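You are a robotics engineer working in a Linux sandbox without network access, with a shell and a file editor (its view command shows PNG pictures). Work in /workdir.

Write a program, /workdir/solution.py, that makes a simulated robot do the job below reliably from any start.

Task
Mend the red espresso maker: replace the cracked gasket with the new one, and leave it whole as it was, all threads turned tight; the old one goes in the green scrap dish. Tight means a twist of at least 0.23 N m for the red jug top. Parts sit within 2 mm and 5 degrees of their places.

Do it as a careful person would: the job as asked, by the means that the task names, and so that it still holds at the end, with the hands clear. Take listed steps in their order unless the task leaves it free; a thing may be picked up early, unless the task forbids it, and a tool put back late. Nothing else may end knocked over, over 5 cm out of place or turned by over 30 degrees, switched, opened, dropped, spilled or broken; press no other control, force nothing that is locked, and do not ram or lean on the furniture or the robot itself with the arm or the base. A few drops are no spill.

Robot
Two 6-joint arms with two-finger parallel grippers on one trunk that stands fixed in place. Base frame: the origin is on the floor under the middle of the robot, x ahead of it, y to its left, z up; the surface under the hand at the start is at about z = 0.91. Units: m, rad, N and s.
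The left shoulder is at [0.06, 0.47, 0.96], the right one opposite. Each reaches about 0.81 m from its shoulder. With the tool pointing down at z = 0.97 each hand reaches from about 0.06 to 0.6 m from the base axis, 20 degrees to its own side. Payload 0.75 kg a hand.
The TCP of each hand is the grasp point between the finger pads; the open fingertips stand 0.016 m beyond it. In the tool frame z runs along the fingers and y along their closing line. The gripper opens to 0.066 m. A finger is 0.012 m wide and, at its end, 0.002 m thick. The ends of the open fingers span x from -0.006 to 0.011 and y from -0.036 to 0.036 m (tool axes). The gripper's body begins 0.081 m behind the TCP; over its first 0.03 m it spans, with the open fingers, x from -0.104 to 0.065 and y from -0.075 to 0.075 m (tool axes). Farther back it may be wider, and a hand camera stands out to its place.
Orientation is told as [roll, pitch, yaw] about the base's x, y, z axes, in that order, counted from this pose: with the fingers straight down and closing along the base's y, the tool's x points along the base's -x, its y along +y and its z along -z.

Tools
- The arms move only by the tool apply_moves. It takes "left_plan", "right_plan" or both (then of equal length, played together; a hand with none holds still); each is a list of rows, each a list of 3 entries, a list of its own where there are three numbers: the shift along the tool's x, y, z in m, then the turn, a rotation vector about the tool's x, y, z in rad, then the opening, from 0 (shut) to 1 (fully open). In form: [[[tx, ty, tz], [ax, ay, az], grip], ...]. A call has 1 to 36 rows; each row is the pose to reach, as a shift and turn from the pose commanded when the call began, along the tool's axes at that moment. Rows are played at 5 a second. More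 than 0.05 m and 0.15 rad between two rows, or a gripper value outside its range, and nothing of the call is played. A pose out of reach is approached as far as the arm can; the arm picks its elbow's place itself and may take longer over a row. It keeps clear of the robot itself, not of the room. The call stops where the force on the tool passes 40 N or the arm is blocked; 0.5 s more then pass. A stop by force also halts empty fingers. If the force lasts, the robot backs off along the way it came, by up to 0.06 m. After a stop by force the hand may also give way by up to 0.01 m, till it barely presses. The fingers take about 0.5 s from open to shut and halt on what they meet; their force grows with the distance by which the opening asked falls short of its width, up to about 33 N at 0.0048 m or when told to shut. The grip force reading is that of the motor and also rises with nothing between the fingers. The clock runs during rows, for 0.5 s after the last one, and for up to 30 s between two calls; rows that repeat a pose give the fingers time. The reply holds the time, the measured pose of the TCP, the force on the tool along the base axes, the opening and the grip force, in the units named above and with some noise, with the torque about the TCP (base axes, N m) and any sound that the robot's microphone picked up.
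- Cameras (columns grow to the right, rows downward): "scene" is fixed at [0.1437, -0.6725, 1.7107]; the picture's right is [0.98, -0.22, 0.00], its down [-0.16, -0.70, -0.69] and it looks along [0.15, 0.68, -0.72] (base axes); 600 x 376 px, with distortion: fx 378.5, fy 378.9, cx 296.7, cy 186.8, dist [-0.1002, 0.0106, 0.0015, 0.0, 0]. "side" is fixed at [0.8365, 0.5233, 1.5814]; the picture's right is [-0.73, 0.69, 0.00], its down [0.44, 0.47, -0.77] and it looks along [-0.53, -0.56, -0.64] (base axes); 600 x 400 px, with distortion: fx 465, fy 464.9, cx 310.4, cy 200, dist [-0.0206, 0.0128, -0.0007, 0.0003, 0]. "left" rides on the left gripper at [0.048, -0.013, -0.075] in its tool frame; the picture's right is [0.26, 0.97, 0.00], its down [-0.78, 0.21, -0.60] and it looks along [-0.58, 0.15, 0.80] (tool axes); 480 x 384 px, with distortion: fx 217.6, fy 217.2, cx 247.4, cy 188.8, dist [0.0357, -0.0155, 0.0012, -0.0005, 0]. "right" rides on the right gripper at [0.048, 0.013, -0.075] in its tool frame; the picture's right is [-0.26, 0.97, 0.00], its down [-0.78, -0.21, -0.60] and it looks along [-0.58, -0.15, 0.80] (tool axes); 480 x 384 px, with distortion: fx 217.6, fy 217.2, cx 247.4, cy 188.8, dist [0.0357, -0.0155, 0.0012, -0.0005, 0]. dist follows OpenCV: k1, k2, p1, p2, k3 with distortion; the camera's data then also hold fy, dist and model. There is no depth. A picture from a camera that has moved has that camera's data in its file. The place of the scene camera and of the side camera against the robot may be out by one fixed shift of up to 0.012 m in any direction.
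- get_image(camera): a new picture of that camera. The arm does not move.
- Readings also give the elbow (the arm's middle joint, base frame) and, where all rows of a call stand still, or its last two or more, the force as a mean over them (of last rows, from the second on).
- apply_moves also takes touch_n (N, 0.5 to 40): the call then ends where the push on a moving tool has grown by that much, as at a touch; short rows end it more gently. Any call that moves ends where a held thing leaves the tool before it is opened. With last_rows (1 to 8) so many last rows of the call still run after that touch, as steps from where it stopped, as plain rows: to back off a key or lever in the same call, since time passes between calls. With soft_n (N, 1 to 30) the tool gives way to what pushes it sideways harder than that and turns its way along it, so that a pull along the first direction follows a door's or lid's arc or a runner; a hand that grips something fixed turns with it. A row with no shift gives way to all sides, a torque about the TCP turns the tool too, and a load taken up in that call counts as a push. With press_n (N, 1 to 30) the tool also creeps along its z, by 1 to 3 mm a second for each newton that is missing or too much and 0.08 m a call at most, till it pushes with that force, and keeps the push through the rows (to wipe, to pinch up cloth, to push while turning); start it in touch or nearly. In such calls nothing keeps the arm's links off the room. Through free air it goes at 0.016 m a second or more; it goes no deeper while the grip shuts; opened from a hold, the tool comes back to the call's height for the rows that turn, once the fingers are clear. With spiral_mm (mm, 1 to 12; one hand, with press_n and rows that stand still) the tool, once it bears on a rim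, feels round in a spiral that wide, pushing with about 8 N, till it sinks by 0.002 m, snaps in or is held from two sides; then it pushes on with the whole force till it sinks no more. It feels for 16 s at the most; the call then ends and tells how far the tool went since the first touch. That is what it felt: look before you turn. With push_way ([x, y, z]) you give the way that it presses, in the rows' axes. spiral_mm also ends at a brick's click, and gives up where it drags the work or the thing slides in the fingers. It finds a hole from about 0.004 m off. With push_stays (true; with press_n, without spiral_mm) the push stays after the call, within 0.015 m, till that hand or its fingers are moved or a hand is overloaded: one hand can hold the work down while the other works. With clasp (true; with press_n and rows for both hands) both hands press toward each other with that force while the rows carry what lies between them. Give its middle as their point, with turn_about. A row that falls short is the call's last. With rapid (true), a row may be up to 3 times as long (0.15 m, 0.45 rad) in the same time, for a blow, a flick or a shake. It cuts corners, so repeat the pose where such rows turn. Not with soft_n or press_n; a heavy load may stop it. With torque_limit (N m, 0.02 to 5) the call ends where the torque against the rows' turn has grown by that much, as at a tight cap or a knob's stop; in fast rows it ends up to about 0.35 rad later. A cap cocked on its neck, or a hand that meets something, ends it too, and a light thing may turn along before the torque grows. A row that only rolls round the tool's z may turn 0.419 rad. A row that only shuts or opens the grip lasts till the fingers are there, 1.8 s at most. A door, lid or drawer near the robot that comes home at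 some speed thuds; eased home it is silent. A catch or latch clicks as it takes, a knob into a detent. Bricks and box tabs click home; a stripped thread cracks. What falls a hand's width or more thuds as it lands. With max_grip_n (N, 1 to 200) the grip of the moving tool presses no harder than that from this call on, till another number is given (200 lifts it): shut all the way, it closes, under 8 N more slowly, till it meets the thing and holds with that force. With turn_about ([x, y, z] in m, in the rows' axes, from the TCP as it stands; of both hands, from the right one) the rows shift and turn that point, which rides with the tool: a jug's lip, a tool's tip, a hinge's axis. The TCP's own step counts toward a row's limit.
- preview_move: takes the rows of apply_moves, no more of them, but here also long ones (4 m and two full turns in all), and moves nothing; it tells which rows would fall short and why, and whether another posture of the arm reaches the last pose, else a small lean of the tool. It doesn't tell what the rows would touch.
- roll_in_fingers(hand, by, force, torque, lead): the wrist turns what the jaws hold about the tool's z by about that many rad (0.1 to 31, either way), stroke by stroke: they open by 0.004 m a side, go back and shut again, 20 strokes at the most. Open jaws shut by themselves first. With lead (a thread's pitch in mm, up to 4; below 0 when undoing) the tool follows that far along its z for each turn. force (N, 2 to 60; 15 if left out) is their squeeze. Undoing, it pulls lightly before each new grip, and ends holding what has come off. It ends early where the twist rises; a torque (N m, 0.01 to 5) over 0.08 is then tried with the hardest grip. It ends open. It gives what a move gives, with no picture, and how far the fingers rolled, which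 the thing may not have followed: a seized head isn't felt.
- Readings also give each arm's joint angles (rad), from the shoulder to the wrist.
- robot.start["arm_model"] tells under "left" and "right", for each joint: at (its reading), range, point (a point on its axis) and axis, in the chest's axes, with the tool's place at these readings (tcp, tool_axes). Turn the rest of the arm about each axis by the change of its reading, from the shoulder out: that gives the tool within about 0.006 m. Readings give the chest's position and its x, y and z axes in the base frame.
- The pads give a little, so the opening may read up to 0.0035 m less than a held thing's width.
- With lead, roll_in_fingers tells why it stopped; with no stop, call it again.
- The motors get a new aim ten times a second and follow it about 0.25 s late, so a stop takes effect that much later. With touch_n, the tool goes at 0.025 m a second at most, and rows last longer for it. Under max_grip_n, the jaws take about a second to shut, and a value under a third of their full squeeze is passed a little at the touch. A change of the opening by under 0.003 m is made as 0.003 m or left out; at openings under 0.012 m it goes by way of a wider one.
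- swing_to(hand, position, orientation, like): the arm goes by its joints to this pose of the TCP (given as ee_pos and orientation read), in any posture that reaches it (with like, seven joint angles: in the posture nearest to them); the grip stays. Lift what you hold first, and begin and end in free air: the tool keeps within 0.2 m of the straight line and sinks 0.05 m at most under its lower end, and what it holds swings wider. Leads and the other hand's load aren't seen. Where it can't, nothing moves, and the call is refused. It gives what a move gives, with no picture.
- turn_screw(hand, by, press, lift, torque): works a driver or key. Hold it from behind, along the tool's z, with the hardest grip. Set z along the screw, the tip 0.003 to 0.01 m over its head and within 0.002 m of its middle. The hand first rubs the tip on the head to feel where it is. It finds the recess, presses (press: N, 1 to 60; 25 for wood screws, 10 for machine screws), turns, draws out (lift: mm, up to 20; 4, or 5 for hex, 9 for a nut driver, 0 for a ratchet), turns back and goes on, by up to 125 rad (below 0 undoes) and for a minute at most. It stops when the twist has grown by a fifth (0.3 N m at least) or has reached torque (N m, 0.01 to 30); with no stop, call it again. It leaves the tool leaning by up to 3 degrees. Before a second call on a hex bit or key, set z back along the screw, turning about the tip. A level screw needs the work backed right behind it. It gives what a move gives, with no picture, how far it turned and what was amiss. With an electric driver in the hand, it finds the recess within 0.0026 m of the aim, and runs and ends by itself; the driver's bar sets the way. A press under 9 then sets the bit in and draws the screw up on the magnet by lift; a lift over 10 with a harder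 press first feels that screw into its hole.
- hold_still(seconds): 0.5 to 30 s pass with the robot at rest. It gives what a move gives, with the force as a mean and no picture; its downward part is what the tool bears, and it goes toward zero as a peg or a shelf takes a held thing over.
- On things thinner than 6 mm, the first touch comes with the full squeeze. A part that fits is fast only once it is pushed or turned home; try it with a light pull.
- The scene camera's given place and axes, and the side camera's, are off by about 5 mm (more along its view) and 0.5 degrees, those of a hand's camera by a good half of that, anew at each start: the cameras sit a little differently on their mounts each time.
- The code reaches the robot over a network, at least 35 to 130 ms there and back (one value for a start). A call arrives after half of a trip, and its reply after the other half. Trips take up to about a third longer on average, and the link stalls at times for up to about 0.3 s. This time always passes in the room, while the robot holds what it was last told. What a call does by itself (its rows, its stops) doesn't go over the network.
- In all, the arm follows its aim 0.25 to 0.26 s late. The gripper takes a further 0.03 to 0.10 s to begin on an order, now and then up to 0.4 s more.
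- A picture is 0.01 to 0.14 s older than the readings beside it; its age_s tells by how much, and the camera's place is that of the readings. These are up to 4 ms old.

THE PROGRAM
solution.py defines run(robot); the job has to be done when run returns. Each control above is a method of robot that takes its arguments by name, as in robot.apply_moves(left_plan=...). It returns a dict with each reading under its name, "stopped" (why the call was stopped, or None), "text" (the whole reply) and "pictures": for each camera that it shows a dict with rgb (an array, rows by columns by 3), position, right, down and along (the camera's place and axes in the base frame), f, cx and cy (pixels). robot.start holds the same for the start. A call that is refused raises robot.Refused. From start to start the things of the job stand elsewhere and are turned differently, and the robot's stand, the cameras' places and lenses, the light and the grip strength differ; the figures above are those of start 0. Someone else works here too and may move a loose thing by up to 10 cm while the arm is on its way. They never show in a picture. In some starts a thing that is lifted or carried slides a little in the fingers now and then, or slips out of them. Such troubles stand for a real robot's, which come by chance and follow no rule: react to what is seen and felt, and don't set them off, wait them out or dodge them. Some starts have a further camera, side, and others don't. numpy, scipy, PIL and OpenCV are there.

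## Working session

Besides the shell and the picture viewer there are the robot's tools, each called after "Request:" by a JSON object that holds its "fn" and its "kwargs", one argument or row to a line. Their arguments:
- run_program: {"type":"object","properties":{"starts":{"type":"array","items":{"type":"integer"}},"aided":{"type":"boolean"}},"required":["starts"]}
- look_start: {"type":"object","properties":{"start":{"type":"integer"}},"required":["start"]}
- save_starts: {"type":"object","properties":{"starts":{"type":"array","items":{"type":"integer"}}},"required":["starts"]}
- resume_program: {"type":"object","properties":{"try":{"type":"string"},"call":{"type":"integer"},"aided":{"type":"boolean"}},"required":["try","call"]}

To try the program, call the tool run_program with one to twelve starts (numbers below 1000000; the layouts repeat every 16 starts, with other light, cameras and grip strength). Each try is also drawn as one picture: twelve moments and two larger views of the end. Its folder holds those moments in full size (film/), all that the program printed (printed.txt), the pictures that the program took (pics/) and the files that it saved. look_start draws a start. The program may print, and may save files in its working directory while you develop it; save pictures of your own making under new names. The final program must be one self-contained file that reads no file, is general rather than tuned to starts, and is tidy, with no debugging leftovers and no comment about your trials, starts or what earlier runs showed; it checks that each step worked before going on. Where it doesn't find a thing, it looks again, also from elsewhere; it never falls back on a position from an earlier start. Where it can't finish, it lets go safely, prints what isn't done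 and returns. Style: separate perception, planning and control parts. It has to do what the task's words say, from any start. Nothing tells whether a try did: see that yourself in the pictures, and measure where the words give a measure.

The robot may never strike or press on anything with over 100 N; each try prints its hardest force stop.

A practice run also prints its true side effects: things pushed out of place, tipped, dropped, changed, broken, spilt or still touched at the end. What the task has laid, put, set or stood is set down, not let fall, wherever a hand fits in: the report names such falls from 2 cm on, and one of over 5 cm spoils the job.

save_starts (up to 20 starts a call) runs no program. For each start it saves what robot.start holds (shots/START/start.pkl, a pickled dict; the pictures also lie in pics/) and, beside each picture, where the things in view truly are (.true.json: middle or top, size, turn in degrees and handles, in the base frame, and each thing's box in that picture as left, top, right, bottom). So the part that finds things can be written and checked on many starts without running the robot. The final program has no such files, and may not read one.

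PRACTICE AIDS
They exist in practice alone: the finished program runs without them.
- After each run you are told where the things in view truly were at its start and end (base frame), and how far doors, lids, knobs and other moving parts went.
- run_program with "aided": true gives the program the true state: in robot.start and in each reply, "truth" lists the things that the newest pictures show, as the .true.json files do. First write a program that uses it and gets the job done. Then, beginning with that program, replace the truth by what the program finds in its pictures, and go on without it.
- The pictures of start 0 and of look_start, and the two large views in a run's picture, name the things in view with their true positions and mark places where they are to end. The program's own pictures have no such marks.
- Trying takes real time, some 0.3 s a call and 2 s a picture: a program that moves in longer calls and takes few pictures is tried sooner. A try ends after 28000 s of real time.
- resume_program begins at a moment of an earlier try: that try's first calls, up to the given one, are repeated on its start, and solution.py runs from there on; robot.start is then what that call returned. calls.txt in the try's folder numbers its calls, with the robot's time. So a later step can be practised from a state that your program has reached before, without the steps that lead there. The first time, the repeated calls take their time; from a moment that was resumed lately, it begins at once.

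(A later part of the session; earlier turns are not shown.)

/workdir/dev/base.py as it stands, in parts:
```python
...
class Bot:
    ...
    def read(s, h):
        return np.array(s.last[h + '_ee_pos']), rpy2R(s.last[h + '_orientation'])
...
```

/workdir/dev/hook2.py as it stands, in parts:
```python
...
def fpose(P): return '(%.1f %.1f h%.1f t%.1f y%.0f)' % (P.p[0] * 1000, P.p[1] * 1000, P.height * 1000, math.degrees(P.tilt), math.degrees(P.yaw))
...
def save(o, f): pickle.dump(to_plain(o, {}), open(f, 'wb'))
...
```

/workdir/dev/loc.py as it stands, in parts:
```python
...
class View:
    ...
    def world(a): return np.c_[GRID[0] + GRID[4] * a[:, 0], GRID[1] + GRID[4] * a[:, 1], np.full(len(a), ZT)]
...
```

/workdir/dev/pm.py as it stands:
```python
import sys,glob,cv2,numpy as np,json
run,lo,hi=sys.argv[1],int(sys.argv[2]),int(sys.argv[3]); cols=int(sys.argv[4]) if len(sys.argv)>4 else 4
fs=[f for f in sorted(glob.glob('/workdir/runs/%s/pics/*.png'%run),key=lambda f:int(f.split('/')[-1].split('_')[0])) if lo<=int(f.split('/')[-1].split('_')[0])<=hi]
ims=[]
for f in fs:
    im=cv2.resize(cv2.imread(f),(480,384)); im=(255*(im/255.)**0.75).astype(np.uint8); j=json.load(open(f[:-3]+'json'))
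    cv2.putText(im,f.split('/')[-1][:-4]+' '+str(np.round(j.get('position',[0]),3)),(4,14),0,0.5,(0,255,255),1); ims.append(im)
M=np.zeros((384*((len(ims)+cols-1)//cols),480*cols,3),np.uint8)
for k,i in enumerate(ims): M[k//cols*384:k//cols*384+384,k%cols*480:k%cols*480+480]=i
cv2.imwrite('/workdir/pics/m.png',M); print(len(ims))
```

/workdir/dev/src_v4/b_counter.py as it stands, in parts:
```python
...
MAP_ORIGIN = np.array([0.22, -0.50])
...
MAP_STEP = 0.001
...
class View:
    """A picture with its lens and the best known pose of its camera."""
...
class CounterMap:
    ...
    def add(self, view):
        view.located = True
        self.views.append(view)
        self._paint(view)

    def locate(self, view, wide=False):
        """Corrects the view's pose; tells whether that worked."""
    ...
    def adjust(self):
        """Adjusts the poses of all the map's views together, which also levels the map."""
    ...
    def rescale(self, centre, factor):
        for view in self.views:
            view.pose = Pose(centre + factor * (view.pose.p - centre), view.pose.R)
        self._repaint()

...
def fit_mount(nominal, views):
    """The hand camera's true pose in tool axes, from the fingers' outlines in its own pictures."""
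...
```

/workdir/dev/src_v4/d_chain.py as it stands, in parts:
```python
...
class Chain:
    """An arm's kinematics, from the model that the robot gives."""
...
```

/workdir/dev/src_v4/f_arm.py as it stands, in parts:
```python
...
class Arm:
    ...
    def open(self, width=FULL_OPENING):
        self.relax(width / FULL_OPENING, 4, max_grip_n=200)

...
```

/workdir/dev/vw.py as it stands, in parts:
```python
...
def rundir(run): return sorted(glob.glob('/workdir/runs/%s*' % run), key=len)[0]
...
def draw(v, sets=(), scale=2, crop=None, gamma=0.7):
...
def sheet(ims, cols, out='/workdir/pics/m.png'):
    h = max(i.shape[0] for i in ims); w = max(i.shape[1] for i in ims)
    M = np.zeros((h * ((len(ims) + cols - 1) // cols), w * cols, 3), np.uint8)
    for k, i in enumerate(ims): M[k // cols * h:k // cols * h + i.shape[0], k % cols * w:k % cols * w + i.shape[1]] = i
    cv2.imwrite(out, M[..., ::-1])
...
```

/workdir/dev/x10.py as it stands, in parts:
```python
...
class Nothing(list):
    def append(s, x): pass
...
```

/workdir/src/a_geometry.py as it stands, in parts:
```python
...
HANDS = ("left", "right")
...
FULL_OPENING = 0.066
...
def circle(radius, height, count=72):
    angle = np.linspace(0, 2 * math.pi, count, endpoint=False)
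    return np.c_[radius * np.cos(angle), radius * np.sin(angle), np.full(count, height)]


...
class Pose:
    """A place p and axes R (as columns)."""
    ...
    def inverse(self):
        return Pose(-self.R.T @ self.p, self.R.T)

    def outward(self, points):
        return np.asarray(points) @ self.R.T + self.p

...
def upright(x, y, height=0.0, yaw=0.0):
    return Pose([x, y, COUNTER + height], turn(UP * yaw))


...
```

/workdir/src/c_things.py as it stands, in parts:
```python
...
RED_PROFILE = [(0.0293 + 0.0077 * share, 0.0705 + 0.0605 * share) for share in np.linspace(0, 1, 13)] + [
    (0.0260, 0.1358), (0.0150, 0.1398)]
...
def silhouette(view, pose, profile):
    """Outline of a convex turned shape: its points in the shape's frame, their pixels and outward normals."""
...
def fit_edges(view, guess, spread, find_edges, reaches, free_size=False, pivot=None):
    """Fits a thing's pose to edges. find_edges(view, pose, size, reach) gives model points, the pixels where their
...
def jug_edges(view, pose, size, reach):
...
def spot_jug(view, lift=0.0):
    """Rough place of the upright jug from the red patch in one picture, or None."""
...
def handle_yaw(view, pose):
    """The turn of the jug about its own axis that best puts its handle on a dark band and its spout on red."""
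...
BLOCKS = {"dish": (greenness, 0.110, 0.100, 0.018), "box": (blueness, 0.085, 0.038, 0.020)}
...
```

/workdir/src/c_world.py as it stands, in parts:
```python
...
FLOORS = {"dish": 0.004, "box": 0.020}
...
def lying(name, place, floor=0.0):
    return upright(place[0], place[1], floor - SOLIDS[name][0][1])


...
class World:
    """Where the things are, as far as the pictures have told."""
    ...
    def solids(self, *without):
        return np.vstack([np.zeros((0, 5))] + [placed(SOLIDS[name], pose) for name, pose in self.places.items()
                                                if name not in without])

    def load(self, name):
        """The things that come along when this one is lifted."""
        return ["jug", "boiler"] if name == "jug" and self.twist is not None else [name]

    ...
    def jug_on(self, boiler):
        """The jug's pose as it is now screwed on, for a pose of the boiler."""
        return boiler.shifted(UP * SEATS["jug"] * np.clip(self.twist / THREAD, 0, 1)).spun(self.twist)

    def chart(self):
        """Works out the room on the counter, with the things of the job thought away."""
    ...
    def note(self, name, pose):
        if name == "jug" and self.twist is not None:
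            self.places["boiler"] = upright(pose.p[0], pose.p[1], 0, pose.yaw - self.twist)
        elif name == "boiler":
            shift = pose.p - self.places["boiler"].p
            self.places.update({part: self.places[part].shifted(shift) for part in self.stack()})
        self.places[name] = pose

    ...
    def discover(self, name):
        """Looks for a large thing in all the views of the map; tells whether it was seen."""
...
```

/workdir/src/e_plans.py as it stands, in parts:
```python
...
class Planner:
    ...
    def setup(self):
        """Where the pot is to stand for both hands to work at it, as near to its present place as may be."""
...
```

View /workdir/pics/m.png

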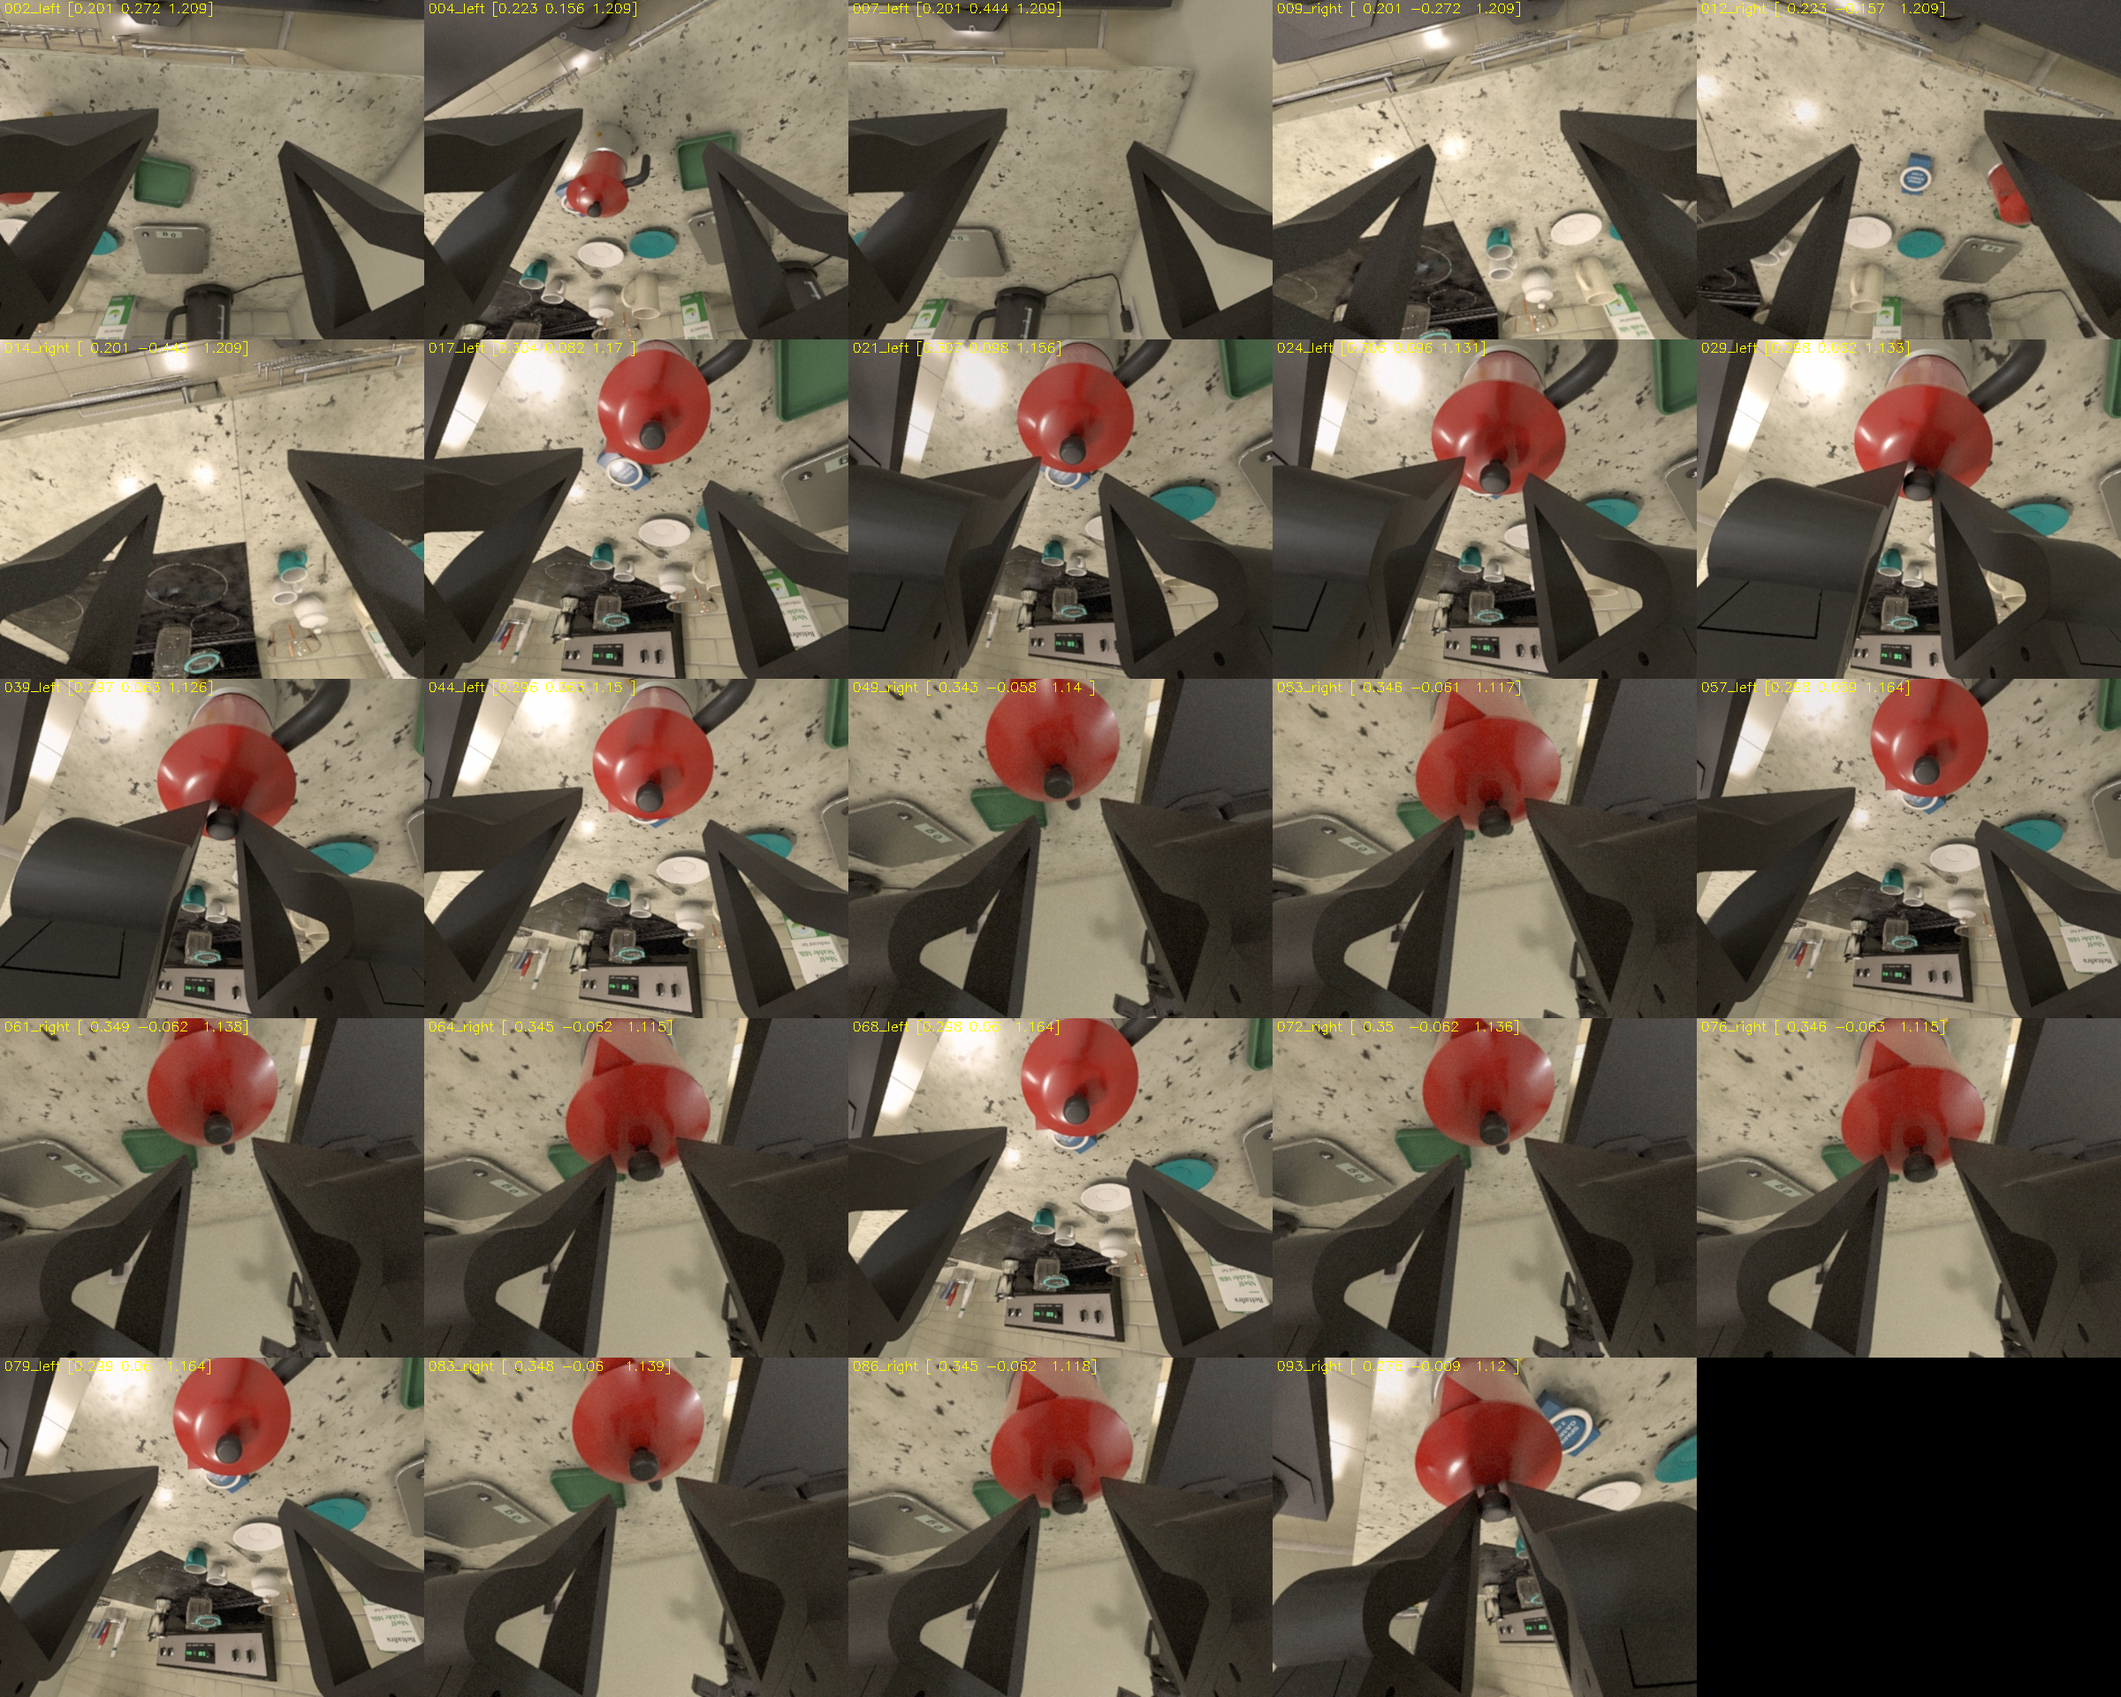

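```bash
cd /workdir; cat dev/lib.py; ls shots | head -40 | tr '\n' ' '
```

```text
import glob
VERBOSE=0; RESUME=None; LAST=99
for f in sorted(glob.glob('/workdir/src/*.py')) + ['/workdir/dev/hook2.py']:
    exec(compile(open(f).read(), f, 'exec'))
0 1 10 11 12 13 14 15 2 3 4 5 6 7 8 9 
```

Request:
{"fn": "save_starts", "kwargs": {
  "starts": [101,102,99,106]
}}

```text
shots/101: start.pkl, pics/000_scene.true.json, pics/000_right.true.json, pics/000_left.true.json, pics/000_side.true.json
shots/102: start.pkl, pics/000_scene.true.json, pics/000_right.true.json, pics/000_left.true.json, pics/000_side.true.json
shots/99: start.pkl, pics/000_scene.true.json, pics/000_right.true.json, pics/000_left.true.json, pics/000_side.true.json
shots/106: start.pkl, pics/000_scene.true.json, pics/000_right.true.json, pics/000_left.true.json, pics/000_side.true.json
```

```bash
cd /workdir; cat > dev/rp.py <<'EOF'
# offline rebuild of the survey of a final run from its pictures
exec(open('/workdir/dev/vw.py').read())
import json, os
def pics(run):
    fs = glob.glob(rundir(run) + '/pics/*.png')
    return sorted((int(f.split('/')[-1].split('_')[0]), f.split('_')[-1][:-4], f) for f in fs)
def pic(f):
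    j = json.load(open(f[:-3] + 'json')); j['rgb'] = cv2.imread(f)[..., ::-1].copy(); return j
class Replay:
    def __init__(s, run, start):
        s.run = run; s.start = pickle.load(open('/workdir/shots/%d/start.pkl' % start, 'rb')); s.world = w = World(); s.P = pics(run)
        s.chains = {h: Chain(s.start, h) for h in HANDS}; s.mount = {}; s.fix = {}
        w.counter.add(View('scene', s.start['pictures']['scene']))
        hp = [p for p in s.P if p[0] > 0]
        for k, h in enumerate(HANDS):
            s.mount[h] = nominal = s.chains[h].tool.inverse() @ View(h, s.start['pictures'][h]).told
            vs = []
            for n, c, f in hp[3 * k:3 * k + 3]:
                v = s.view(n); vs.append(v)
                if v.located: w.counter.add(v)
            s.mount[h] = fit_mount(nominal, vs) or nominal
            for v in vs: v.mount = s.mount[h]
        w.counter.adjust(); w.discover('jug')
        v = s.view(hp[6][0]); jug = w.jug_on(w.places['boiler'])
        seen, size, share = fit_edges(v, jug, [0.03, 0.03, 0, 0, 0, 0], jug_edges, (25, 15, 8, 4, 3), True)
        print('size', size, share); w.counter.add(v); w.counter.rescale(seen.p, 1 / size); w.note('jug', handle_yaw(v, seen))
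        for name in BLOCKS: w.discover(name)
        w.note('new gasket', lying('new gasket', w.places['box'].p, FLOORS['box'])); w.chart()
        s.planner = Planner(w, s.chains)
    def view(s, n, opening=FULL_OPENING):
        _, c, f = [p for p in s.P if p[0] == n][0]
        v = View(c, pic(f)); v.n = n; v.opening = opening; v.mount = s.mount[c]
        if c in s.fix: v.pose = v.told @ s.fix[c]
        if not s.world.counter.locate(v, wide=True):
            v.pose = v.told; s.world.counter.locate(v, wide=True)
        if v.located: s.fix[c] = v.told.inverse() @ v.pose
        else: print('not located', n)
        return v
def roomimg(w):
    im = cv2.cvtColor(np.clip(w.room_map * 4000, 0, 255).astype(np.uint8), cv2.COLOR_GRAY2RGB); im[w.room_map == 0] = (90, 0, 0)
    for x, y, _, _, r in w.solids():
        cv2.circle(im, tuple(((np.array([x, y]) - MAP_ORIGIN) / MAP_STEP).round().astype(int).tolist()), round(r / MAP_STEP), (0, 160, 0), 1)
    return im
EOF
cat > dev/q12.py <<'EOF'
exec(open('/workdir/dev/rp.py').read())
r=Replay('054_start101',101); w=r.world
print({k:fpose(p) for k,p in w.places.items()}, w.front)
st=r.planner.setup(); print(st.worker,fpose(st.boiler),math.degrees(st.way))
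save(r,'/tmp/r101.pk')
ims=[]
for n in (44,49,53,61,64,76,86):
    v=r.view(n,0.033 if n!=44 else 0.066)
    g=upright(0.35,0.015,0,1.5)
    rough=spot_jug(v) or g
    jug,_,share=fit_edges(v,Pose(rough.p,g.R),[0.01,0.01,0.002,0,0,0],jug_edges,(25,15,8,4,3))
    print(n,fpose(jug),share)
    pts,pix,_,sought=jug_edges(v,jug,1,3)
    im=draw(v,[(jug.outward(silhouette(v,jug,RED_PROFILE)[0]),(0,255,0))],1.5)
    for u in pix: cv2.circle(im,tuple(((u+.5)*1.5-.5).round().astype(int).tolist()),1,(0,0,255),-1)
    ims.append(im)
ims.append(cv2.resize(roomimg(w),None,fx=0.5,fy=0.5))
sheet(ims,3)
EOF
python3 dev/q12.py
```

```text
size 0.9984426540712192 0.9166666666666666
{'boiler': '(355.2 44.0 h0.0 t0.0 y86)', 'jug': '(355.2 44.0 h-0.0 t0.0 y86)', 'dish': '(459.0 185.0 h0.0 t0.0 y168)', 'box': '(435.0 -79.0 h0.0 t0.0 y6)', 'new gasket': '(435.0 -79.0 h23.5 t0.0 y0)'} 0.244
right (320.0 -90.0 h0.0 t0.0 y-45) -12.000000000000002
44 (350.3 15.2 h-0.2 t0.0 y86) 0.9325842696629213
49 (349.7 16.0 h0.6 t0.0 y86) 0.8518518518518519
53 (349.6 16.0 h1.4 t0.0 y86) 0.5671641791044776
61 (349.7 16.1 h0.5 t0.0 y86) 0.7682926829268293
64 (349.5 16.0 h0.8 t0.0 y86) 0.6363636363636364
76 (349.7 15.9 h0.8 t0.0 y86) 0.5538461538461539
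86 (349.5 16.0 h1.0 t0.0 y86) 0.6029411764705882
```

View /workdir/pics/m.png

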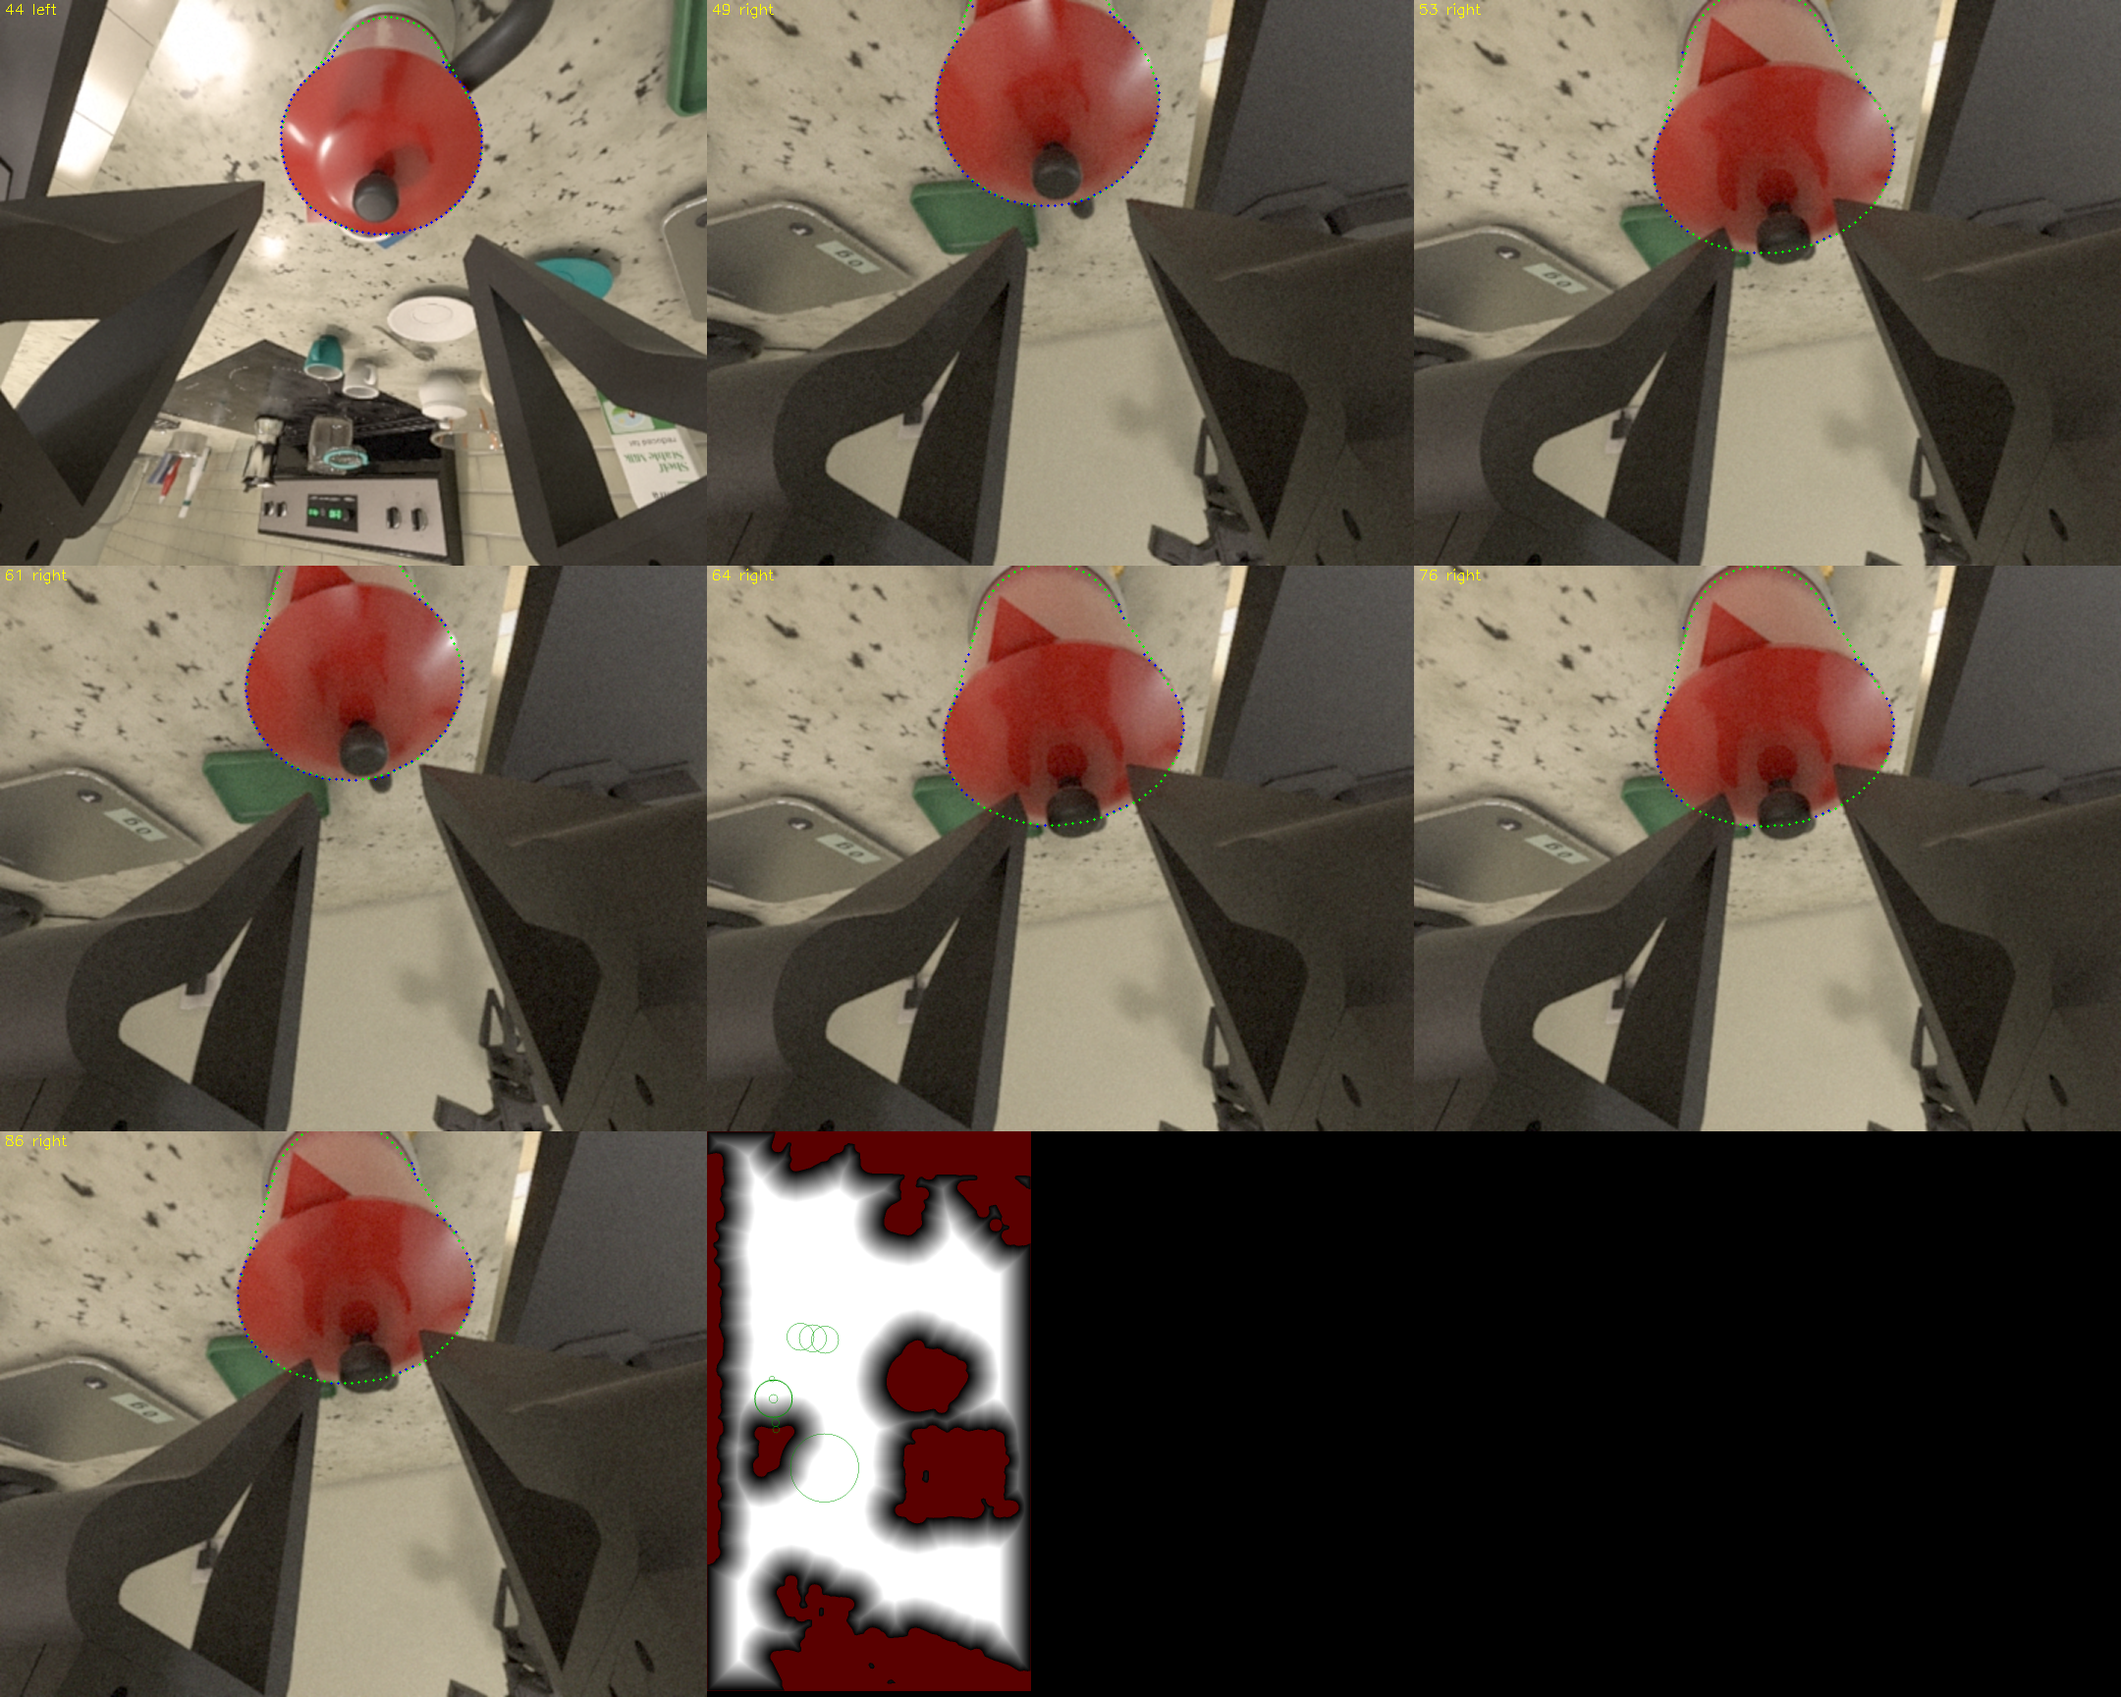

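```bash
cd /workdir; python3 dev/pm.py 054_start106 128 330 6; cp pics/m.png pics/m106.png; python3 dev/pm.py 054_start99 135 300 6
```

```text
30
22
```

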